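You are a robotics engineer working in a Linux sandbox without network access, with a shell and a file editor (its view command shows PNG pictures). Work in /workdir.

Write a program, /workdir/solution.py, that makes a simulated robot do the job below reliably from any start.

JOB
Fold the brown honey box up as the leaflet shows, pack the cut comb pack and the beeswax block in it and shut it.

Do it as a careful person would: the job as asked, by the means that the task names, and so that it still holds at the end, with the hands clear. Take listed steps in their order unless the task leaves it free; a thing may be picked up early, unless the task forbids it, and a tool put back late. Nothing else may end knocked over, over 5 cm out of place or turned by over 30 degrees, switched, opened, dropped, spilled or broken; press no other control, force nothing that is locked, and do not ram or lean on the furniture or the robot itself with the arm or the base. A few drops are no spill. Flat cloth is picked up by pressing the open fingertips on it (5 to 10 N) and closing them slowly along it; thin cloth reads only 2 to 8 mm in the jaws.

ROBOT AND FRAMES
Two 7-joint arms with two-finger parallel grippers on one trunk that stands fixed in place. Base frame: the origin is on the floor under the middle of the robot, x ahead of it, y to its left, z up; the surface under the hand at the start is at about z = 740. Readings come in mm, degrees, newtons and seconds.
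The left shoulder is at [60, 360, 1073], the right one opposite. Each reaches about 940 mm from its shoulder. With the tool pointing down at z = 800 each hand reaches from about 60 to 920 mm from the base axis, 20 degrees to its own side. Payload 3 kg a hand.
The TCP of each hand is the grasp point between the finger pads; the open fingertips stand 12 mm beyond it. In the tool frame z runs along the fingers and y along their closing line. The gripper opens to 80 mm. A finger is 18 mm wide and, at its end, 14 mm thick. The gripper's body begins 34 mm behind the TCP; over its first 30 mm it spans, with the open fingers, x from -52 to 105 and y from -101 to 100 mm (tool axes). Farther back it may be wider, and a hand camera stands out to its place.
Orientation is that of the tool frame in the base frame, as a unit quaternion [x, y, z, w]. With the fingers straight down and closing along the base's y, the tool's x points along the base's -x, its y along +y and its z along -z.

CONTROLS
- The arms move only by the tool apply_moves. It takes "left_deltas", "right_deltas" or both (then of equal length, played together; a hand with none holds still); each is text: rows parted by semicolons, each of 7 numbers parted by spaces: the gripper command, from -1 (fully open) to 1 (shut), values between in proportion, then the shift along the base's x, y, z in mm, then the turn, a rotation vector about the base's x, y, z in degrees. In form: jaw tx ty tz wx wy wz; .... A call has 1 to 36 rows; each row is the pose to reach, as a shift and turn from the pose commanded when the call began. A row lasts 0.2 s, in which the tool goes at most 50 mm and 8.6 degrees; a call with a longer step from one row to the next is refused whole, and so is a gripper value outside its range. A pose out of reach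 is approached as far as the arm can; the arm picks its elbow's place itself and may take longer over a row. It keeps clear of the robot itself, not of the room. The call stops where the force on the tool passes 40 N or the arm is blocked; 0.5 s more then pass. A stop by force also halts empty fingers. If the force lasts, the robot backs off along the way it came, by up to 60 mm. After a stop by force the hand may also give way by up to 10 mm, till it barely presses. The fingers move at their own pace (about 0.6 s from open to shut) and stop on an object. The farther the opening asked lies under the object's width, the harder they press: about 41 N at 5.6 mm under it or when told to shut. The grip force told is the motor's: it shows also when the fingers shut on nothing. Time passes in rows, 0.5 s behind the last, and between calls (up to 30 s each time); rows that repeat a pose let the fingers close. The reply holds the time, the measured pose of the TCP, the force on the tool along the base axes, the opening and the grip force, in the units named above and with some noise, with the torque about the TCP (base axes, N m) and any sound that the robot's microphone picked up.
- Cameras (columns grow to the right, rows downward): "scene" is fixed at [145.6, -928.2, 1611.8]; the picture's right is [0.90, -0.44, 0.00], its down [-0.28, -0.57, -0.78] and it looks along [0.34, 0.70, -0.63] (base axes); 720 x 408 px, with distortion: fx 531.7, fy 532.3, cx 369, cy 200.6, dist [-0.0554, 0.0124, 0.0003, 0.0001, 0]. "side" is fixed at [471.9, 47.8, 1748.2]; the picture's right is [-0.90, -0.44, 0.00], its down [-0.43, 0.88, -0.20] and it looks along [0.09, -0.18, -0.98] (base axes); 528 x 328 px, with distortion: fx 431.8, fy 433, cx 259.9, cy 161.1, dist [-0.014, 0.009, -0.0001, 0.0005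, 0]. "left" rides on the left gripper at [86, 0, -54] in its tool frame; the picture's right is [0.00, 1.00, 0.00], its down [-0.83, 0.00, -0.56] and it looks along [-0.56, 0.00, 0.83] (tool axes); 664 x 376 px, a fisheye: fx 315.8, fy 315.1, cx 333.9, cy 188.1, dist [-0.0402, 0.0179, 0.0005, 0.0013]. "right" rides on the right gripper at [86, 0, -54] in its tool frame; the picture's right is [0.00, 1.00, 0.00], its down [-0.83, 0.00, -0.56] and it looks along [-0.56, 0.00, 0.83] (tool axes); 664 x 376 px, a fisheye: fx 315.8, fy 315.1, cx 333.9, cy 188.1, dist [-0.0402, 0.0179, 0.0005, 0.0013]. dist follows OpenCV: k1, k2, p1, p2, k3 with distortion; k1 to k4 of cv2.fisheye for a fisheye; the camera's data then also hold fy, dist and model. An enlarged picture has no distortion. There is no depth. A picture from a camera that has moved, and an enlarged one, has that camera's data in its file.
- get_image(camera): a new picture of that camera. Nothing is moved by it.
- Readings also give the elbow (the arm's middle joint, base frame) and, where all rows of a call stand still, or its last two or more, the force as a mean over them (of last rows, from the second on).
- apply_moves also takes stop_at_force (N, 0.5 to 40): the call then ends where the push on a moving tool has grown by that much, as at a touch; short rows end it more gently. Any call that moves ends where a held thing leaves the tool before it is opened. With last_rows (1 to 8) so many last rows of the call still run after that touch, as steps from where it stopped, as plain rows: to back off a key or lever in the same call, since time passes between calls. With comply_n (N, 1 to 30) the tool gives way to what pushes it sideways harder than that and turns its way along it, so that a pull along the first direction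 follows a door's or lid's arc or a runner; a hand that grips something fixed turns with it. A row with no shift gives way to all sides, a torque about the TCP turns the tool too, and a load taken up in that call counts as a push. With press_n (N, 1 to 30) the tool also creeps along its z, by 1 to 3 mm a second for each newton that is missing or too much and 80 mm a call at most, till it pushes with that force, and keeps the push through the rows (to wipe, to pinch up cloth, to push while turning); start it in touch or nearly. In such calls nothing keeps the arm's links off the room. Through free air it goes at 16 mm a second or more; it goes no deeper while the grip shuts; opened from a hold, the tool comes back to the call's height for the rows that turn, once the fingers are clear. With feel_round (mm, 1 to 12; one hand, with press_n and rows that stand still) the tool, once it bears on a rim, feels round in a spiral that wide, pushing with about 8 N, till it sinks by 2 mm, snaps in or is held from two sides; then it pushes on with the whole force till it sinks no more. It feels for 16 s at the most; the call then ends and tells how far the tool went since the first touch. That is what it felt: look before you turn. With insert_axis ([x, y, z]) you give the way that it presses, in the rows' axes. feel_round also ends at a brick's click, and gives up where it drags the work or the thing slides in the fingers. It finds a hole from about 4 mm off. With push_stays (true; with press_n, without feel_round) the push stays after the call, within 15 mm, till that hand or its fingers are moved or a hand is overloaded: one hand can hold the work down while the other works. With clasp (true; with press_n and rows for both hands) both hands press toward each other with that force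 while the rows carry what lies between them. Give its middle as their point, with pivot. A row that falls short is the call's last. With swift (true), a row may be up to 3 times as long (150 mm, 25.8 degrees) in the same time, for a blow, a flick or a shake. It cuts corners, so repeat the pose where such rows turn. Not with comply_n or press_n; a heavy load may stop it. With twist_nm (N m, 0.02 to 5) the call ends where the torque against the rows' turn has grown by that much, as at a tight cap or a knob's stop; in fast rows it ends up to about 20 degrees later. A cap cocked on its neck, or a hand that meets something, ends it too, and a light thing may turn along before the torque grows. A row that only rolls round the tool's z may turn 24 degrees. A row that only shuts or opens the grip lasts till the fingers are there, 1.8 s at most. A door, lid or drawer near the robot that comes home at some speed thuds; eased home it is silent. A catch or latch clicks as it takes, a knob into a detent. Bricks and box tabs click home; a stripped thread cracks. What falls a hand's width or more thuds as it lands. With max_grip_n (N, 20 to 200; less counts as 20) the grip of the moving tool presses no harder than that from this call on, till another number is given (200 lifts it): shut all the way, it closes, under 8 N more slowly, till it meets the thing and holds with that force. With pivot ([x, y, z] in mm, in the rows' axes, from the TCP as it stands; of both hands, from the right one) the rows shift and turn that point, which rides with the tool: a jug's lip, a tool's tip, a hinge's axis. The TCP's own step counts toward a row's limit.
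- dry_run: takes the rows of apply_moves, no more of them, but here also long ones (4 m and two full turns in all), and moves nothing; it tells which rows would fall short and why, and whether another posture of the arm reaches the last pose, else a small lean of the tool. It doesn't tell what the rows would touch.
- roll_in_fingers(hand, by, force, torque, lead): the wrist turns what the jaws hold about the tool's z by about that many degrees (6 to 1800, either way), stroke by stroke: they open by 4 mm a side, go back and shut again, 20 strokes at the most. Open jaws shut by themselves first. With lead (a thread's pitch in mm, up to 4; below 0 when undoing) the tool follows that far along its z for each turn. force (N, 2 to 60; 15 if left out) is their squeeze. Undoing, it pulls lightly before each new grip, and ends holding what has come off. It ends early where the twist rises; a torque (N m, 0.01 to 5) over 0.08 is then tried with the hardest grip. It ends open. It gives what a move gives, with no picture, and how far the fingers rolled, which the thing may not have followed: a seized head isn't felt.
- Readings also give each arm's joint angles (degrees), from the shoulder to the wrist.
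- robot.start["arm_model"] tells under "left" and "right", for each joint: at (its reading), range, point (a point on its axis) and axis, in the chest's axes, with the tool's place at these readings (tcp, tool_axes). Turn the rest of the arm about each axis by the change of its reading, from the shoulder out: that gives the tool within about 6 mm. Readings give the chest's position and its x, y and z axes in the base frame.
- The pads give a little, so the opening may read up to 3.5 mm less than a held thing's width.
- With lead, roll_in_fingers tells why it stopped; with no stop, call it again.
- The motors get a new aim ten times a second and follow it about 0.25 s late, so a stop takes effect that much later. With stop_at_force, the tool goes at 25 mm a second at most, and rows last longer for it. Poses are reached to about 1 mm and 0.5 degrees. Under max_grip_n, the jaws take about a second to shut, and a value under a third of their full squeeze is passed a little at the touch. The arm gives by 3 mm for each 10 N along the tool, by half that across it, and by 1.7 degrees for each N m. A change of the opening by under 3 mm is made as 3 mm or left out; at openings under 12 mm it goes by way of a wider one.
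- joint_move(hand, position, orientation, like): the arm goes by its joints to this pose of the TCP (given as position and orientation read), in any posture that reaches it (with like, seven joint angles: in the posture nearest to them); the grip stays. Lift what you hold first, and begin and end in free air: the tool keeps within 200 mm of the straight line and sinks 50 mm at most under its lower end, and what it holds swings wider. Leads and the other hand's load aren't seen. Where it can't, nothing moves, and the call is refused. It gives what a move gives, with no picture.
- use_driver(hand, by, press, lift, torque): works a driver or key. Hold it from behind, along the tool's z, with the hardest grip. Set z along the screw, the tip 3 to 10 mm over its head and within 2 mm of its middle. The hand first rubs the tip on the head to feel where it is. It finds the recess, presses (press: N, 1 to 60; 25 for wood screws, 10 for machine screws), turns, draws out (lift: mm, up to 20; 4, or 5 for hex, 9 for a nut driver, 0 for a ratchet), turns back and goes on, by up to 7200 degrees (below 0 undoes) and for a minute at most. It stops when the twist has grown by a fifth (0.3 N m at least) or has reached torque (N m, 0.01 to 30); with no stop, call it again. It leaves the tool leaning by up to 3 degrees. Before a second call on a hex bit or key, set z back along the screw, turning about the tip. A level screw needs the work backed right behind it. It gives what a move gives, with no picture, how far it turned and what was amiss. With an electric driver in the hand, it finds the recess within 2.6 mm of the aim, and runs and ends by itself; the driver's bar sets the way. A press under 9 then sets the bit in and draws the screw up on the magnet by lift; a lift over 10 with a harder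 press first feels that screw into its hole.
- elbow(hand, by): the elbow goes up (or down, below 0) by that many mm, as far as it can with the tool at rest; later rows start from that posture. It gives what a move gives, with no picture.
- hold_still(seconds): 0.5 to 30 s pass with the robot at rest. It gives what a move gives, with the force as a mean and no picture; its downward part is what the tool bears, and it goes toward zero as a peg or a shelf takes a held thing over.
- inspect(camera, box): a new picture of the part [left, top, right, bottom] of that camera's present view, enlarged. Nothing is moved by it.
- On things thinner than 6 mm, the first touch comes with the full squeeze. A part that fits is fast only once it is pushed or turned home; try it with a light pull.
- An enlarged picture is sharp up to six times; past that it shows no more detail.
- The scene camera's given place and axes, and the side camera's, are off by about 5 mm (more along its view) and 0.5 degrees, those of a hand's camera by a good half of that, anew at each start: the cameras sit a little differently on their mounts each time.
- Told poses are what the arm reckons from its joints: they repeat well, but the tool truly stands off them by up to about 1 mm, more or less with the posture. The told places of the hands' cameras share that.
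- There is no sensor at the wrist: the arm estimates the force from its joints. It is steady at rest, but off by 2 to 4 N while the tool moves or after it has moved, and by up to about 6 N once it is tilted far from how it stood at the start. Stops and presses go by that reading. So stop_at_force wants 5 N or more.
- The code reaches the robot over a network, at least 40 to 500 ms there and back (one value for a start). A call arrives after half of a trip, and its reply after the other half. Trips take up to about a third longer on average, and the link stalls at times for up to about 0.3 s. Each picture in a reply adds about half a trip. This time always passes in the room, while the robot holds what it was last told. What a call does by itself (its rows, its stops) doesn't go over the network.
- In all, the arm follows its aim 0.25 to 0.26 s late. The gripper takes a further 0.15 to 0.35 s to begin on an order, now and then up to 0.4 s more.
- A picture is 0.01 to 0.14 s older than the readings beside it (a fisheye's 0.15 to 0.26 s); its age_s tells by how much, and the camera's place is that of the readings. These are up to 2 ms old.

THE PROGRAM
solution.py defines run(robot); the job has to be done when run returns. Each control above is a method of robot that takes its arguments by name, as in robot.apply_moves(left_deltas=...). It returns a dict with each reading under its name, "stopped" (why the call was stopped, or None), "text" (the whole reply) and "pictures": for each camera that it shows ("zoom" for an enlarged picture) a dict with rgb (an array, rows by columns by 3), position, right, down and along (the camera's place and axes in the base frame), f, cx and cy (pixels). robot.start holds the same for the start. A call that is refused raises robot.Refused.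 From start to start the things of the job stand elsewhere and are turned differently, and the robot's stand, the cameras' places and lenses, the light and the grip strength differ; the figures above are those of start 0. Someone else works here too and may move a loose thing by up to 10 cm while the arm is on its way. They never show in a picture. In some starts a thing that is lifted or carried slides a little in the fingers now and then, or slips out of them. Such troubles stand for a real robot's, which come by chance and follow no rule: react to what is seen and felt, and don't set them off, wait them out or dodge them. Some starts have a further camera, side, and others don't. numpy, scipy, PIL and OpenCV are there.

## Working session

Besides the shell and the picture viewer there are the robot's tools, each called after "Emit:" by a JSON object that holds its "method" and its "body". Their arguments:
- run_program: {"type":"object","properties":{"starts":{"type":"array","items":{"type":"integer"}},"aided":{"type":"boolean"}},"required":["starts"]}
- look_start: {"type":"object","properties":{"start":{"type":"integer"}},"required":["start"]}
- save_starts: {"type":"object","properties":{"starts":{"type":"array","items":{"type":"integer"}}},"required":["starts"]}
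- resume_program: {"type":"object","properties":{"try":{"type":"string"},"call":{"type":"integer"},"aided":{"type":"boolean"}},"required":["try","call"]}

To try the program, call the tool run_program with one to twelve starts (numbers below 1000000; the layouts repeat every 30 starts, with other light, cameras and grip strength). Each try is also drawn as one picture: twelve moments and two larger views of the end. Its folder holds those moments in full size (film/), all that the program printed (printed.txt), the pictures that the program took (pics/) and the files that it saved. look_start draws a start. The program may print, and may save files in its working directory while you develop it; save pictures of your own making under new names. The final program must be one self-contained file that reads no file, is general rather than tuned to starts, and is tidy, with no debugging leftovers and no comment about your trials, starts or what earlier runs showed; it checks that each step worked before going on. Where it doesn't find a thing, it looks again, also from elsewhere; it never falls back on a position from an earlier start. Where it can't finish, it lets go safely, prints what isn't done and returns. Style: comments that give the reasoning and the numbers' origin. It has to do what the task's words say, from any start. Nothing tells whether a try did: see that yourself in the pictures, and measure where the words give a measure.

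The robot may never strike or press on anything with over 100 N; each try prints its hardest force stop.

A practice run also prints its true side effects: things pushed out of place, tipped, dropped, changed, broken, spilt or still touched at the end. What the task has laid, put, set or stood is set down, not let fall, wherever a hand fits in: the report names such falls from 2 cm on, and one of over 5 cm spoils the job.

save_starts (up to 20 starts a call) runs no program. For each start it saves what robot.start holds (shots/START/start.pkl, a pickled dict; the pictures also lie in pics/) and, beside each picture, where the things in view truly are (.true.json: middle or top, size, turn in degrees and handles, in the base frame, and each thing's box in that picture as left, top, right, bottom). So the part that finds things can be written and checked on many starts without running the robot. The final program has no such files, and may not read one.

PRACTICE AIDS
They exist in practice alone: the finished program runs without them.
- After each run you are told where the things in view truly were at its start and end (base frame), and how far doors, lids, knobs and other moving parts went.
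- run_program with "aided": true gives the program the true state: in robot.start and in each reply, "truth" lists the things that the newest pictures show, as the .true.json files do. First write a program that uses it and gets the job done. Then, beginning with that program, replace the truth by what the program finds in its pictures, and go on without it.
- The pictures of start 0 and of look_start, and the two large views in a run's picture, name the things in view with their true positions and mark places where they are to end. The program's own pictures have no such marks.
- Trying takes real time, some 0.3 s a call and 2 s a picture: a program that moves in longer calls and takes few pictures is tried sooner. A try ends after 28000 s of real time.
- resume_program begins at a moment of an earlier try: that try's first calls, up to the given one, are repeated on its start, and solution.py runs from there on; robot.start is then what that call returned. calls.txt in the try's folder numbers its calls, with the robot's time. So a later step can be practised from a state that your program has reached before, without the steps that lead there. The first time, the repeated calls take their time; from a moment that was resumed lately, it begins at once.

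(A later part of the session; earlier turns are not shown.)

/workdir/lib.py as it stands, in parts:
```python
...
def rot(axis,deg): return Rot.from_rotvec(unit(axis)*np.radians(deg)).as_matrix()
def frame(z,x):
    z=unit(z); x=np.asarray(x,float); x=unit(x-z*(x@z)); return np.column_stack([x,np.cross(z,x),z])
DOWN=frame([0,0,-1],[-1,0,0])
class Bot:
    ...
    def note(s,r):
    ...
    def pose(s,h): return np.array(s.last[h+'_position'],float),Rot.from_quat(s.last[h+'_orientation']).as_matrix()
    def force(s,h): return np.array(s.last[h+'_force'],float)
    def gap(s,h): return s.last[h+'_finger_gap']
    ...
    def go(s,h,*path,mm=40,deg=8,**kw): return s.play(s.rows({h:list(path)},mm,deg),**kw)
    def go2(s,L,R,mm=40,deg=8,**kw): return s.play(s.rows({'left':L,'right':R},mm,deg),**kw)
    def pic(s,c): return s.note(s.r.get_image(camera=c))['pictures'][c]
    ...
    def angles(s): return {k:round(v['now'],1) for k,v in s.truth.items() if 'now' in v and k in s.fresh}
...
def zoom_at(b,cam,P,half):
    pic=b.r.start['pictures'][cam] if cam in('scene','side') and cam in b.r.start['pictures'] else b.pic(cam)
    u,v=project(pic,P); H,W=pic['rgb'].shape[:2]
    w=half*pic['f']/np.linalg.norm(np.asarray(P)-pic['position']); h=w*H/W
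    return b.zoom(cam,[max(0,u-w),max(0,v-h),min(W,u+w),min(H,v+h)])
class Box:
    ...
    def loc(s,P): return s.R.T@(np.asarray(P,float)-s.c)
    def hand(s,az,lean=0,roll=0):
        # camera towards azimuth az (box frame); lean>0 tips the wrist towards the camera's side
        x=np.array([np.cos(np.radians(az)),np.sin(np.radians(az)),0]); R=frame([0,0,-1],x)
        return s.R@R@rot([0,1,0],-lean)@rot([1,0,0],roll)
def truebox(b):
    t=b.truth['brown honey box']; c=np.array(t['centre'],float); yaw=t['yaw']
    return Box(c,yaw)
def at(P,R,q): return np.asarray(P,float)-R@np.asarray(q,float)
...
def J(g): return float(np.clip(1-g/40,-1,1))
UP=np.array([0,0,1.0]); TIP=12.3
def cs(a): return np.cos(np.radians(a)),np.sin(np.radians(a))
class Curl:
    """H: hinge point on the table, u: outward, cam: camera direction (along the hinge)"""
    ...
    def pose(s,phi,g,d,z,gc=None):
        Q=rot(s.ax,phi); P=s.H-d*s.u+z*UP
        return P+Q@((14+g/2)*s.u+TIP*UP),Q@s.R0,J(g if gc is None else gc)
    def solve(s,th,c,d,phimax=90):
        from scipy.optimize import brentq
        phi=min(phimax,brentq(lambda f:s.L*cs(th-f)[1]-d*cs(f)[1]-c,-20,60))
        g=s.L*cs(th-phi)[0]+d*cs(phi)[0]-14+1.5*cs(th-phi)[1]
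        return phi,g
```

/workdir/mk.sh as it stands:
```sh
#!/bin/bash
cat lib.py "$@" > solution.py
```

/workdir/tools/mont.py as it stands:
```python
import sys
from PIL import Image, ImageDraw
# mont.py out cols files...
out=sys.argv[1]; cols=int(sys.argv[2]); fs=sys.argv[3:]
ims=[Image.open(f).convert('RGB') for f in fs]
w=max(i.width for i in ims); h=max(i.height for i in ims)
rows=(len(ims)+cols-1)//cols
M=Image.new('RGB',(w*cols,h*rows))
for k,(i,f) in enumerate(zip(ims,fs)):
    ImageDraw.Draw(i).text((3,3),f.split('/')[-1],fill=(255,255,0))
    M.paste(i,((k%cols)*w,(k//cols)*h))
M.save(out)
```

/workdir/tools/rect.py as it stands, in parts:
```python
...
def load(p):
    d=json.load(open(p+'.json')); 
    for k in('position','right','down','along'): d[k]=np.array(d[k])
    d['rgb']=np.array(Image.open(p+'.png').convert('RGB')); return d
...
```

Emit:
{"method": "run_program", "body": {"starts": [5], "aided": true}}

```text
start 5: the program ran to its end; ended at 120 s after 62 calls; force stops 3, the hardest at 40 N; side effects: none; picture: runs/012_start5/film.png
truly, at the start (base frame, mm): brown honey box middle [481.0, -61.0, 741.0], turned -90.0 degrees; cut comb pack middle [527.0, 220.0, 750.0], turned -14.0 degrees; brown honey box inside top [483.0, -61.0, 743.0], turned -90.0 degrees; beeswax block middle [529.0, -324.0, 748.0], turned 92.0 degrees; brown honey box left lid wing middle [645.0, 28.0, 741.0], turned to 0.0 degrees (shut 90.0, open 0.0); brown honey box left back ear middle [563.0, 38.0, 741.0], turned to 0.0 degrees (shut 90.0, open 0.0); brown honey box left side middle [481.0, 37.0, 741.0], turned to 0.0 degrees (shut 90.0, open 0.0); brown honey box right back ear middle [565.0, -158.0, 741.0], turned to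 0.0 degrees (shut 90.0, open 0.0); brown honey box lid middle [643.0, -60.0, 741.0], turned to -0.0 degrees (shut 90.0, open 0.0); brown honey box back wall middle [565.0, -60.0, 741.0], turned to -0.0 degrees (shut 90.0, open 0.0); brown honey box right side middle [482.0, -159.0, 741.0], turned to 0.0 degrees (shut 90.0, open 0.0); brown honey box lid flap middle [716.0, -59.0, 741.0], turned to 0.0 degrees (shut 90.0, open 0.0); brown honey box right lid wing middle [646.0, -148.0, 741.0], turned to 0.0 degrees (shut 90.0, open 0.0); leaflet middle [885.0, -42.0, 873.0], turned -87.0 degrees; brown honey box left front ear middle [395.0, 36.0, 741.0], turned to -0.0 degrees (shut 90.0, open 0.0); brown honey box right front ear middle [397.0, -160.0, 741.0], turned to -0.0 degrees (shut 90.0, open 0.0)
truly, at the end (base frame, mm): brown honey box middle [487.0, -26.0, 741.0], turned -89.0 degrees; cut comb pack middle [527.0, 220.0, 750.0], turned -14.0 degrees; brown honey box inside top [489.0, -26.0, 743.0], turned -89.0 degrees; beeswax block middle [529.0, -324.0, 748.0], turned 92.0 degrees; brown honey box right side middle [489.0, -124.0, 744.0], turned to 7.0 degrees (shut 90.0, open 0.0); brown honey box right back ear middle [572.0, -121.0, 744.0], turned to 0.7 degrees (shut 90.0, open 0.0); brown honey box right front ear middle [404.0, -125.0, 744.0], turned to 0.3 degrees (shut 90.0, open 0.0); brown honey box back wall middle [570.0, -24.0, 742.0], turned to 0.0 degrees (shut 90.0, open 0.0); brown honey box front wall middle [404.0, -28.0, 742.0], turned to 0.5 degrees (shut 90.0, open 0.0); brown honey box wall top middle [379.0, -28.0, 742.0], turned to -0.1 degrees (shut 90.0, open 0.0); brown honey box inner wall middle [354.0, -29.0, 742.0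], turned to -0.0 degrees (shut 90.0, open 0.0); brown honey box right lid wing middle [653.0, -110.0, 742.0], turned to 0.1 degrees (shut 90.0, open 0.0); brown honey box lid middle [648.0, -22.0, 742.0], turned to -0.1 degrees (shut 90.0, open 0.0); brown honey box left side middle [485.0, 72.0, 742.0], turned to 0.3 degrees (shut 90.0, open 0.0); brown honey box left back ear middle [567.0, 74.0, 742.0], turned to 0.5 degrees (shut 90.0, open 0.0); brown honey box left front ear middle [400.0, 70.0, 742.0], turned to 0.5 degrees (shut 90.0, open 0.0)
truly, parts that move: brown honey box left lid wing turns from 90 (shut) to 0 (open) degrees: 0 at the start, 0 to 0 on the way, 0 at the end; brown honey box left back ear turns from 90 (shut) to 0 (open) degrees: 0 at the start, 0 to 0.5 on the way, 0.5 at the end; brown honey box left side turns from 90 (shut) to 0 (open) degrees: 0 at the start, 0 to 0.3 on the way, 0.3 at the end; brown honey box right back ear turns from 90 (shut) to 0 (open) degrees: 0 at the start, 0 to 0.8 on the way, 0.7 at the end; brown honey box lid turns from 90 (shut) to 0 (open) degrees: -0 at the start, -0.3 to -0 on the way, -0.1 at the end; brown honey box back wall turns from 90 (shut) to 0 (open) degrees: -0 at the start, -0 to 0.3 on the way, 0 at the end; brown honey box right side turns from 90 (shut) to 0 (open) degrees: 0 at the start, 0 to 20.6 on the way, 7 at the end; brown honey box lid flap turns from 90 (shut) to 0 (open) degrees: 0 at the start, 0 to 0 on the way, 0 at the end
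-2 -0.6 2 | o 117.6 1.3 i 47.8 3.0 g 55.9 f 3.1 F -2 10 hinge 75 th 0.5  | o 115.0 14.5 i 47.9 2.0 g 54.2 f 0.1 F 0 4 hinge 75 th 0.5 
-2 -0.6 4 | o 116.7 1.6 i 47.5 2.9 g 55.2 f 7.9 F -2 10 hinge 74 th 0.9  | o 113.7 14.5 i 48.3 2.4 g 52.5 f 0.4 F 1 3 hinge 75 th 0.1 
-2 -0.6 7 | o 115.1 1.4 i 51.1 2.8 g 50.0 f 1.7 F -2 10 hinge 73 th 0.3  | o 112.4 13.6 i 50.9 2.3 g 48.6 f 0.0 F -1 4 hinge 72 th 1.0 
  STOP: row 2 (right hand): the force on the tool passed its limit 
-2 -2 2 | o 116.1 0.6 i 48.1 3.4 g 54.1 f 0.1 F -0 -1 hinge 72 th 0.5  | o 113.3 17.1 i 46.4 4.1 g 54.2 f 0.0 F 0 -2 hinge 72 th 0.5 
-2 -2 4 | o 115.8 0.4 i 48.0 3.1 g 53.9 f 4.5 F -0 10 hinge 73 th 0.2  | o 113.4 13.9 i 48.7 2.4 g 51.7 f 0.1 F -1 5 hinge 74 th 0.4 
-2 -2 7 | o 113.9 0.4 i 49.2 3.0 g 50.7 f 3.4 F -2 11 hinge 71 th 0.5  | o 111.7 13.5 i 49.9 2.4 g 48.8 f 0.0 F -1 4 hinge 72 th 1.1 
-6 -0.6 2 | o 117.8 0.4 i 45.2 2.9 g 58.6 f 10.8 F -2 18 hinge 76 th 0.9  | o 116.1 13.1 i 45.7 1.1 g 57.4 f 8.4 F -3 12 hinge 75 th 18.0 
-6 -0.6 4 | o 116.7 0.9 i 47.0 3.2 g 55.7 f 8.3 F -3 18 hinge 74 th 3.5  | o 114.9 12.7 i 47.3 1.3 g 54.6 f 6.6 F -6 13 hinge 74 th 19.9 
-6 -0.6 7 | o 116.2 0.7 i 47.7 2.9 g 54.6 f 12.3 F -1 17 hinge 74 th 4.1  | o 114.4 12.7 i 48.0 1.5 g 53.4 f 9.9 F -7 12 hinge 74 th 20.6 
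  STOP: row 1 (right hand): the force on the tool passed its limit 
-6 -2 2 | o 115.2 0.5 i 47.4 3.5 g 53.9 f 0.1 F 0 -0 hinge 73 th 5.1  | o 112.0 16.7 i 45.2 3.9 g 54.0 f 0.1 F -1 -4 hinge 72 th 5.1 
-6 -2 4 | o 115.9 0.3 i 48.6 3.0 g 53.4 f 2.9 F -2 19 hinge 74 th 6.0  | o 114.4 13.0 i 48.7 1.4 g 52.7 f 1.6 F -4 12 hinge 74 th 20.3 
  STOP: row 1 (right hand): the force on the tool passed its limit 
-6 -2 7 | o 113.6 0.9 i 50.2 3.7 g 49.4 f 0.3 F -1 -1 hinge 71 th 7.2  | o 110.6 16.3 i 48.4 4.1 g 49.4 f 0.1 F -1 -2 hinge 70 th 7.0
```

```bash
cd /workdir; cat > exp/e7.py <<'E'
def run(robot):
    b=Bot(robot); B=truebox(b); h='right'
    b.go2([([450,400,1000],DOWN,1.0)],[([450,-350,1000],DOWN,-1)])
    b.pic('side')
    C=Curl(B.p(76.5,0,0),B.d(1,0,0),B.d(0,-1,0),42.7)
    def show(tag):
        p,R=b.pose(h); g=b.gap(h); t=b.truth['brown honey box']
        print(tag,'out',B.loc(p+R@[0,-g/2,12.3]),'in',B.loc(p+R@[0,g/2+14,12.3]),g,b.last[h+'_finger_force'],'F',b.force(h),B.loc(t['centre']),t['tilt'],b.angles()['right side'])
    d=30; Z=-6.5; f0=-0.8; g=59
    b.go(h,C.pose(f0,g+6,d+3,25),C.pose(f0,g+6,d+3,25),C.pose(f0,g+6,d+3,5)); b.go(h,C.pose(f0,g+6,d+3,Z),mm=1.0)
    b.go(h,*[C.pose(f0,g+6,d+3,Z,g-6)]*2); show('shut')
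    p0=b.cmd[h]; q=p0[1].T@(C.H-(d+1.5)*C.u+Z*UP-p0[0]); piv=p0[0]+p0[1]@q
    b.go(h,*[(at(piv,rot(C.ax,f)@C.R0,q),rot(C.ax,f)@C.R0) for f in np.linspace(f0,18,13)[1:]]); show('s1')
    def release():
        b.go(h,(b.cmd[h][0]+[0,0,8],b.cmd[h][1]))
        b.go(h,(b.cmd[h][0]+[0,0,4],b.cmd[h][1],-1),(b.cmd[h][0]+[0,0,4],b.cmd[h][1],-1),C.pose(0,80,d,20)); show('   free')
    d=46
    release()
    for top,wait in ((60,0),(90,0),(90,0),(90,10),(90,30),(105,0),(120,0)):
        B=truebox(b); C=Curl(B.p(76.5,0,0),B.d(1,0,0),B.d(0,-1,0),42.7)
        th0=b.angles()['right side']; 
        b.go(h,C.pose(0,80,d,5)); b.go(h,C.pose(0,80,d,Z),mm=1.0)
        f,g=C.solve(th0,42.7*cs(th0)[1],d); c=42.7*cs(th0)[1]
        for k in range(1,5): b.go(h,C.pose(0,80+(g-80)*k/4,d,5,80+(g-80)*k/4-2)) if g<70 else None
        b.go(h,C.pose(0,g,d,Z,g-3),mm=1.5)
        if top<=90: S=[C.solve(th,c,d,25) for th in np.linspace(th0,top,20)]
        else: S=[(f,(d*cs(f)[0]-14+1.5)) for f in np.linspace(0,top-90,20)]
        b.go(h,*[C.pose(f,g,d,Z,g-3) for f,g in S]); show('s2 %d'%top)
        if wait: b.note(robot.hold_still(seconds=wait)); show('held')
        if top==120: zoom_at(b,'right',B.p(70,0,20),60); b.pic('side')
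        release()
        if top==60: b.note(robot.hold_still(seconds=10)); show('later')
    b.note(robot.hold_still(seconds=20)); show('later')
E
./mk.sh exp/e7.py
```

```text
(no output)
```

Emit:
{"method": "run_program", "body": {"starts": [5], "aided": true}}

```text
start 5: the program ran to its end; ended at 214 s after 77 calls; force stops 0; side effects: none; picture: runs/013_start5/film.png
truly, at the start (base frame, mm): brown honey box middle [481.0, -61.0, 741.0], turned -90.0 degrees; cut comb pack middle [527.0, 220.0, 750.0], turned -14.0 degrees; brown honey box inside top [483.0, -61.0, 743.0], turned -90.0 degrees; beeswax block middle [529.0, -324.0, 748.0], turned 92.0 degrees; brown honey box left lid wing middle [645.0, 28.0, 741.0], turned to 0.0 degrees (shut 90.0, open 0.0); brown honey box left back ear middle [563.0, 38.0, 741.0], turned to 0.0 degrees (shut 90.0, open 0.0); brown honey box left side middle [481.0, 37.0, 741.0], turned to 0.0 degrees (shut 90.0, open 0.0); brown honey box right back ear middle [565.0, -158.0, 741.0], turned to 0.0 degrees (shut 90.0, open 0.0); brown honey box lid middle [643.0, -60.0, 741.0], turned to -0.0 degrees (shut 90.0, open 0.0); brown honey box back wall middle [565.0, -60.0, 741.0], turned to -0.0 degrees (shut 90.0, open 0.0); brown honey box right side middle [482.0, -159.0, 741.0], turned to 0.0 degrees (shut 90.0, open 0.0); brown honey box lid flap middle [716.0, -59.0, 741.0], turned to 0.0 degrees (shut 90.0, open 0.0); brown honey box right lid wing middle [646.0, -148.0, 741.0], turned to 0.0 degrees (shut 90.0, open 0.0); leaflet middle [885.0, -42.0, 873.0], turned -87.0 degrees; brown honey box left front ear middle [395.0, 36.0, 741.0], turned to -0.0 degrees (shut 90.0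, open 0.0); brown honey box right front ear middle [397.0, -160.0, 741.0], turned to -0.0 degrees (shut 90.0, open 0.0)
truly, at the end (base frame, mm): brown honey box middle [506.0, 83.0, 741.0], turned -101.0 degrees; cut comb pack middle [529.0, 232.0, 750.0], turned -11.0 degrees; brown honey box inside top [508.0, 83.0, 743.0], turned -101.0 degrees; beeswax block middle [529.0, -324.0, 748.0], turned 92.0 degrees; brown honey box right side middle [490.0, -2.0, 761.0], turned to 64.2 degrees (shut 90.0, open 0.0); brown honey box right back ear middle [571.0, -16.0, 761.0], turned to 0.4 degrees (shut 90.0, open 0.0); brown honey box right front ear middle [406.0, 14.0, 761.0], turned to 0.0 degrees (shut 90.0, open 0.0); brown honey box back wall middle [588.0, 68.0, 741.0], turned to 0.0 degrees (shut 90.0, open 0.0); brown honey box front wall middle [424.0, 98.0, 742.0], turned to 0.4 degrees (shut 90.0, open 0.0); brown honey box wall top middle [399.0, 103.0, 742.0], turned to -0.0 degrees (shut 90.0, open 0.0); brown honey box right lid wing middle [651.0, -33.0, 742.0], turned to 0.2 degrees (shut 90.0, open 0.0); brown honey box inner wall middle [375.0, 107.0, 742.0], turned to -0.0 degrees (shut 90.0, open 0.0); brown honey box lid middle [664.0, 53.0, 742.0], turned to 0.0 degrees (shut 90.0, open 0.0); brown honey box left side middle [524.0, 179.0, 742.0], turned to 0.4 degrees (shut 90.0, open 0.0); brown honey box left back ear middle [605.0, 164.0, 742.0], turned to 0.7 degrees (shut 90.0, open 0.0); brown honey box left front ear middle [440.0, 195.0, 742.0], turned to 0.3 degrees (shut 90.0, open 0.0)
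truly, parts that move: brown honey box left lid wing turns from 90 (shut) to 0 (open) degrees: 0 at the start, 0 to 0 on the way, 0 at the end; brown honey box left back ear turns from 90 (shut) to 0 (open) degrees: 0 at the start, 0 to 0.7 on the way, 0.7 at the end; brown honey box left side turns from 90 (shut) to 0 (open) degrees: 0 at the start, 0 to 0.5 on the way, 0.4 at the end; brown honey box right back ear turns from 90 (shut) to 0 (open) degrees: 0 at the start, 0 to 0.4 on the way, 0.4 at the end; brown honey box lid turns from 90 (shut) to 0 (open) degrees: -0 at the start, -0.2 to -0 on the way, 0 at the end; brown honey box back wall turns from 90 (shut) to 0 (open) degrees: -0 at the start, -0 to 0.2 on the way, 0 at the end; brown honey box right side turns from 90 (shut) to 0 (open) degrees: 0 at the start, 0 to 118.6 on the way, 64.2 at the end; brown honey box lid flap turns from 90 (shut) to 0 (open) degrees: 0 at the start, 0 to 0 on the way, 0 at the end
shut out [118.    1.7   0.4] in [46.2  1.2  2.9] 57.8 11.5 F [-4.8 -3.1 18.6] [-1.  1.  1.] 0 0.1
s1 out [112.7   1.3  21.3] in [46.3  1.2  1.4] 55.3 5.5 F [ 1.6 -3.6 12.4] [-1.  1.  1.] 0 28.6
   free out [124.7  -0.1  20.5] in [30.9 -0.6 20. ] 79.8 0.0 F [ 0.2  0.7 -1.6] [-1.  0.  2.] 0 8.3
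s2 60 out [100.5   1.2  32.3] in [29.9  1.3  1.8] 62.9 6.7 F [-0.6 -7.3 17.8] [-2.  2.  1.] 0 56.6
   free out [124.4  -0.4  20.6] in [30.6 -0.2 20.8] 79.8 0.0 F [-1.2 -0.2 -1.3] [-10.    2.2   1. ] 0 25.4
later out [124.1  -0.3  20. ] in [30.3  0.  20.2] 79.8 0.0 F [-1.4 -0.4 -2.4] [-10.    2.2   1. ] 0 25.4
s2 90 out [85.6  1.7 28. ] in [31.3  1.8  2.6] 46.0 3.7 F [ 0.1 -9.4 22.2] [-1.  1.  1.] 0 88.3
   free out [124.5  -0.3  20. ] in [30.7 -0.1 20.2] 79.8 0.0 F [ 0.5 -0.7 -2.3] [-32.   3.   1.] 0 43.5
s2 90 out [85.   1.1 14. ] in [31.4  1.   0.8] 41.2 0.1 F [-3.  -7.7 16.5] [-0.1  2.   1. ] 0 83.4
   free out [124.2   0.1  20.4] in [30.2  0.  20.2] 80.0 0.1 F [-0.9 -0.3 -1. ] [-15.1   1.5   1. ] 0 44.2
s2 90 out [82.5  1.1 13.3] in [30.9  1.   0.9] 39.0 0.1 F [-3.5 -6.4 14.5] [-0.1  1.   1. ] 0 88.6
held out [82.3  1.4 13.4] in [30.7  1.4  1. ] 39.0 0.1 F [-0.9 -6.  15.5] [-0.1  1.   1. ] 0 88.6
   free out [124.2  -0.1  19.6] in [30.2 -0.3 19.8] 80.0 0.1 F [-0.8 -1.1 -2.7] [-16.1   1.2   1. ] 0 51.1
s2 90 out [82.6  1.5  9.8] in [30.7  1.3  1. ] 38.6 0.1 F [-2.7 -5.1 16.1] [1.9 1.2 1. ] 0 89.4
held out [82.3  1.9  9.9] in [30.2  1.8  1.1] 38.8 0.0 F [-1.4 -3.5 15.6] [0.9 1.1 1. ] 0 89.1
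   free out [124.5   0.5  19.7] in [30.5  0.2 19.7] 80.0 0.2 F [-0.6  0.7 -2.1] [-11.1   1.    2. ] 0 51.8
s2 105 out [71.3  1.7 12. ] in [28.1  1.6  1.4] 30.5 2.4 F [ 2.  -0.9 12.4] [-5.3  2.5  1. ] 0 100.8
   free out [123.7  -0.5  19.9] in [30.  -0.7 20.4] 79.8 0.0 F [ 1.5  0.2 -2.2] [-28.6   4.    1. ] 0 55.3
s2 120 out [63.1  1.6 19.6] in [29.8  1.7  1.1] 24.1 0.1 F [ 0.  -4.4 15. ] [-5.2  1.3  1. ] 0 118.6
   free out [124.1   0.2  19.3] in [30.1 -0.1 19.7] 80.0 0.1 F [-0.2  1.4 -1.7] [-31.7   2.6   1. ] 0 64.2
later out [124.6   0.5  19.8] in [30.6  0.3 20. ] 80.0 0.0 F [ 1.2  1.9 -2.5] [-31.7   2.6   1. ] 0 64.2
```

```bash
cd /workdir
cat > st1.py <<'E'
HOME={'left':([430,330,980],frame(-UP,[0,1,0])),'right':([430,-330,980],frame(-UP,[0,-1,0]))}
SG={'left':1,'right':-1}
def yawed(az): c,s_=cs(az); return frame(-UP,[c,s_,0])
def wrap(a,m=360): return (a+m/2)%m-m/2
def tb(b):
    t=b.truth['brown honey box']; return t
def carry(b,h,name,to):
    t=b.truth[name]; c=np.array(t['centre'],float); out=90*SG[h]
    az=out+wrap(t['yaw']-out+SG[h]*-30,180)+SG[h]*30; R=yawed(az); z=740+t['size'][2]-11+TIP
    p=np.r_[c[:2],z]; b.go(h,(np.r_[c[:2],900],R,-1),(p+20*UP,R)); b.go(h,(p,R),mm=10)
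    b.go(h,(p,R,1),max_grip_n=20); print(name,'gap',b.gap(h))
    R2=yawed(out); q=np.r_[to,z]
    b.go(h,(p+90*UP,R),(q+90*UP,R2),(q+6*UP,R2)); b.go(h,(q,R2),mm=1.5); b.go(h,(q,R2,-1),max_grip_n=200); b.go(h,(q+150*UP,R2),HOME[h])
def drag(b,B,G):
    turn=wrap(G.yaw-B.yaw); h='right' if B.c[1]<60 else 'left'; az=90*SG[h]-turn/2
    p=B.p(0,30,TIP); q=G.p(0,30,TIP); R=yawed(az)
    b.go(h,(p+100*UP,R,-1),(p+8*UP,R)); b.go(h,(p-1*UP,R),mm=1.2)
    b.go(h,((p+q)/2-UP,yawed(az+turn/2)),(q-UP,yawed(az+turn)),mm=12,deg=5); print('drag F',b.force(h))
    b.go(h,(q+100*UP,yawed(az+turn)),HOME[h])
def hover(b,h,B,X,Y,z=12,g=80):
    return (B.p(X,Y,z+TIP),B.hand(90*SG[h]),J(g))
def press(b,h,B,X,Y,n=22,g=80):
    b.go(h,hover(b,h,B,X,Y,6,g)); b.go(h,hover(b,h,B,X,Y,2.5-n/3.3,g),mm=1.3)
def ang(b,*names): return ' '.join('%s %.0f'%(k,b.truth[k]['now']) for k in names if k in b.truth)
def boxat(b,B): t=tb(b); return '[box %s yaw %.0f tilt %.0f]'%(B.loc(t['centre']),t['yaw'],t['tilt'])
def lift_edge(b,h,C,d,name,top=18):
    Z=-6.5; f0=-0.8; g=C.L+d-14
    b.go(h,C.pose(f0,g+7,d+3.5,60),C.pose(f0,g+7,d+3.5,6)); b.go(h,C.pose(f0,g+7,d+3.5,Z),mm=1.0)
    b.go(h,*[C.pose(f0,g+7,d+3.5,Z,g-6)]*2); f1=b.last[h+'_finger_force']
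    for k in range(4):
        p0=b.cmd[h]; q=p0[1].T@(C.H-(d+1.5)*C.u+Z*UP-p0[0]); piv=p0[0]+p0[1]@q
        b.go(h,*[(at(piv,rot(C.ax,f)@C.R0,q),rot(C.ax,f)@C.R0) for f in np.linspace(f0,top,13)[1:]])
        f2=b.last[h+'_finger_force']; a=ang(b,name); g2=b.gap(h)
        b.go(h,*[C.pose(top,g+7,d+1.5,Z)]*3); b.go(h,C.pose(0,g+7,d+1.5,Z),deg=3)
        print('lift',f1,f2,g2,a,'->',ang(b,name))
        if f2>1: return True
        b.go(h,*[C.pose(f0,g+7,d+1.5,Z,g-6)]*2)
def fold_flat(b,h,C,d,name,B,holder,over=150,wait=5,r=32):
    Z=-6.5
    lift_edge(b,h,C,d,name,top=16)
    d+=1.5; th0=8; c=C.L*cs(th0)[1]
    f,g=C.solve(th0,c,d); b.go(h,*[C.pose(0,g,d,Z,g-3)]*2)
    S=[C.solve(th,c,d,25) for th in np.linspace(th0,88,30)]
    b.go(h,*[C.pose(f,g,d,Z,g-3) for f,g in S]); print('up',ang(b,name),boxat(b,B))
    holder()
    f,g=S[-1]; g-=3; path=[]
    for th in np.linspace(92,over,16):
        phi=np.interp(th,[92,115],[f,0]); Q=rot(C.ax,phi); c_,s_=cs(th)
        tip=C.H+(r*c_+1.5*s_)*C.u+(1.5+r*s_-1.5*c_)*UP
        path.append((tip+Q@(-g/2*C.u+TIP*UP),Q@C.R0))
    b.go(h,*path,deg=4); a=ang(b,name); F=b.force(h); b.note(b.r.hold_still(seconds=wait))
    p,R=b.cmd[h]; b.go(h,(p+30*UP+22*C.u,R),(p+60*UP+25*C.u,R),mm=8); print('over',a,F,'->',ang(b,name),boxat(b,B))
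def side(b,B,sx):
    name=('right' if sx>0 else 'left')+' side'
    b.go('left',hover(b,'left',B,0,140,60),hover(b,'left',B,0,140,10))
    C=Curl(B.p(sx*76.5,0,0),B.d(sx,0,0),B.d(0,-1,0),43)
    fold_flat(b,'right',C,44,name,B,lambda:press(b,'left',B,0,140))
def ear(b,B,sx,sy,end=14,wait=4):
    h='left' if sy>0 else 'right'; name=('right' if sx>0 else 'left')+(' back ear' if sy>0 else ' front ear')
    R=B.hand(90*sy); z=14
    def P(x,y,g,zz=z): # x,y: middle of the pushing finger's pad face
        return (B.p(sx*(x+g/2),sy*y,zz+TIP),R,J(g))
    g=44
    b.go(h,P(108,92,g,70),P(108,92,g),mm=25)
    b.go(h,P(88,92,g),P(70,90,g),P(55,80,g),P(44,66,g),P(38,52,g),P(38,30,g),mm=6); a=ang(b,name)
    b.go(h,*[P(79-g,28,g) for g in np.linspace(41,end,10)],P(79-end,28,end)); a2=ang(b,name,name.split()[0]+' side'),b.gap(h),b.last[h+'_finger_force']
    b.note(b.r.hold_still(seconds=wait))
    b.go(h,*[P(80-g,28,g) for g in np.linspace(end,50,6)],P(30,28,50,70),mm=15); print('ear',a,a2,'->',ang(b,name,name.split()[0]+' side'),boxat(b,B))
G=Box([460,-45],0)
def setup(b):
    b.go2([(*HOME['left'],-1)],[(*HOME['right'],-1)]); b.pic('side')
    carry(b,'left','cut comb pack',[420,450]); carry(b,'right','beeswax block',[420,-450])
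    for k in range(3):
        b.pic('side'); B=truebox(b); print(B.c,B.yaw)
        if abs(B.yaw)<3 and np.linalg.norm(B.c-G.c)<8: break
        drag(b,B,G)
E
cat > exp/e9.py <<'E'
def run(robot):
    b=Bot(robot); setup(b)
    for sx in (1,-1): side(b,truebox(b),sx)
    B=truebox(b)
    for sx in (1,-1): ear(b,B,sx,-1)
    b.go('left',hover(b,'left',B,0,140,70))
    b.go('right',hover(b,'right',B,0,-132,70)); press(b,'right',B,0,-132)
    for sx in (1,-1): ear(b,B,sx,1)
    b.go2([HOME['left']],[hover(b,'right',B,0,-132,70)]); b.go('right',HOME['right'])
    zoom_at(b,'scene',B.p(0,30,20),200)
E
./mk.sh st1.py exp/e9.py
```

```text
(no output)
```

Emit:
{"method": "run_program", "body": {"starts": [5], "aided": true}}

```text
start 5: the program ran to its end; ended at 273 s after 112 calls; force stops 2, the hardest at 40 N; side effects: none; picture: runs/014_start5/film.png
truly, at the start (base frame, mm): brown honey box middle [481.0, -61.0, 741.0], turned -90.0 degrees; cut comb pack middle [527.0, 220.0, 750.0], turned -14.0 degrees; brown honey box inside top [483.0, -61.0, 743.0], turned -90.0 degrees; beeswax block middle [529.0, -324.0, 748.0], turned 92.0 degrees; brown honey box left lid wing middle [645.0, 28.0, 741.0], turned to 0.0 degrees (shut 90.0, open 0.0); brown honey box left back ear middle [563.0, 38.0, 741.0], turned to 0.0 degrees (shut 90.0, open 0.0); brown honey box left side middle [481.0, 37.0, 741.0], turned to 0.0 degrees (shut 90.0, open 0.0); brown honey box right back ear middle [565.0, -158.0, 741.0], turned to 0.0 degrees (shut 90.0, open 0.0); brown honey box lid middle [643.0, -60.0, 741.0], turned to -0.0 degrees (shut 90.0, open 0.0); brown honey box back wall middle [565.0, -60.0, 741.0], turned to -0.0 degrees (shut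 90.0, open 0.0); brown honey box right side middle [482.0, -159.0, 741.0], turned to 0.0 degrees (shut 90.0, open 0.0); brown honey box lid flap middle [716.0, -59.0, 741.0], turned to 0.0 degrees (shut 90.0, open 0.0); brown honey box right lid wing middle [646.0, -148.0, 741.0], turned to 0.0 degrees (shut 90.0, open 0.0); leaflet middle [885.0, -42.0, 873.0], turned -87.0 degrees; brown honey box left front ear middle [395.0, 36.0, 741.0], turned to -0.0 degrees (shut 90.0, open 0.0); brown honey box right front ear middle [397.0, -160.0, 741.0], turned to -0.0 degrees (shut 90.0, open 0.0)
truly, at the end (base frame, mm): brown honey box middle [451.0, -41.0, 742.0], turned -64.0 degrees; cut comb pack middle [420.0, 450.0, 750.0], turned -90.0 degrees; brown honey box inside top [452.0, -40.0, 743.0], turned -64.0 degrees; beeswax block middle [420.0, -449.0, 748.0], turned 90.0 degrees; brown honey box left back ear middle [482.0, 83.0, 742.0], turned to 0.2 degrees (shut 90.0, open 0.0); brown honey box left lid wing middle [560.0, 110.0, 742.0], turned to 0.1 degrees (shut 90.0, open 0.0); brown honey box left side middle [408.0, 48.0, 742.0], turned to 0.2 degrees (shut 90.0, open 0.0); brown honey box left front ear middle [331.0, 10.0, 742.0], turned to 0.0 degrees (shut 90.0, open 0.0); brown honey box lid middle [596.0, 30.0, 742.0], turned to 0.0 degrees (shut 90.0, open 0.0); brown honey box back wall middle [526.0, -4.0, 742.0], turned to -0.0 degrees (shut 90.0, open 0.0); brown honey box lid flap middle [662.0, 62.0, 742.0], turned to 0.0 degrees (shut 90.0, open 0.0); brown honey box right front ear middle [417.0, -166.0, 742.0], turned to 0.2 degrees (shut 90.0, open 0.0)
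truly, parts that move: brown honey box left lid wing turns from 90 (shut) to 0 (open) degrees: 0 at the start, 0 to 0.1 on the way, 0.1 at the end; brown honey box left back ear turns from 90 (shut) to 0 (open) degrees: 0 at the start, 0 to 0.3 on the way, 0.2 at the end; brown honey box left side turns from 90 (shut) to 0 (open) degrees: 0 at the start, 0 to 0.2 on the way, 0.2 at the end; brown honey box right back ear turns from 90 (shut) to 0 (open) degrees: 0 at the start, 0 to 0.3 on the way, 0.3 at the end; brown honey box lid turns from 90 (shut) to 0 (open) degrees: -0 at the start, -0 to 0.1 on the way, 0 at the end; brown honey box back wall turns from 90 (shut) to 0 (open) degrees: -0 at the start, -0.1 to 0.1 on the way, -0 at the end; brown honey box right side turns from 90 (shut) to 0 (open) degrees: 0 at the start, 0 to 0.5 on the way, 0.5 at the end; brown honey box lid flap turns from 90 (shut) to 0 (open) degrees: 0 at the start, 0 to 0 on the way, 0 at the end
cut comb pack gap 55.3
beeswax block gap 47.5
[481. -61. 740.] -90.0
drag F [ 2.5 -0.8  7.9]
[461. -54. 740.] -80.0
drag F [ 0.2 -1.4  8.3]
[453. -52. 740.] -72.0
drag F [ 0.8 -4.2  7.7]
  STOP: row 1 (right hand): the force on the tool passed its limit 
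lift 0.4 0.1 67.4 right side 0 -> right side 0
  STOP: row 2 (right hand): the force on the tool passed its limit 
lift 0.4 0.1 67.1 right side 0 -> right side 0
lift 0.4 0.0 67.0 right side 0 -> right side 0
lift 0.4 0.2 67.0 right side 0 -> right side 0
up right side 0 [box [-7.6  0.4  1. ] yaw -64 tilt 0]
over right side 0 [ 1.6 -0.7 -3.1] -> right side 0 [box [-6.3  0.8  2. ] yaw -64 tilt 0]
lift 0.1 0.0 67.0 left side 0 -> left side 0
lift 0.1 0.1 67.0 left side 0 -> left side 0
lift 0.1 0.0 67.0 left side 0 -> left side 0
lift 0.1 0.1 67.0 left side 0 -> left side 0
up left side 0 [box [-1.3 -0.5  2. ] yaw -64 tilt 0]
over left side 0 [-0.3  0.6 -1.3] -> left side 0 [box [-0.9  0.4  2. ] yaw -64 tilt 0]
ear right front ear 0 ('right front ear 0 right side 0', 14.2, 0.1) -> right front ear 0 right side 0 [box [ 0.9 -0.4  2. ] yaw -64 tilt 0]
ear left front ear 0 ('left front ear 0 left side 0', 14.2, 0.1) -> left front ear 0 left side 0 [box [ 0.9 -0.4  2. ] yaw -64 tilt 0]
ear right back ear 0 ('right back ear 0 right side 0', 14.2, 0.1) -> right back ear 0 right side 0 [box [ 0.9 -0.4  2. ] yaw -64 tilt 0]
ear left back ear 0 ('left back ear 0 left side 0', 14.1, 0.0) -> left back ear 0 left side 0 [box [ 0.9 -0.4  2. ] yaw -64 tilt 0]
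```

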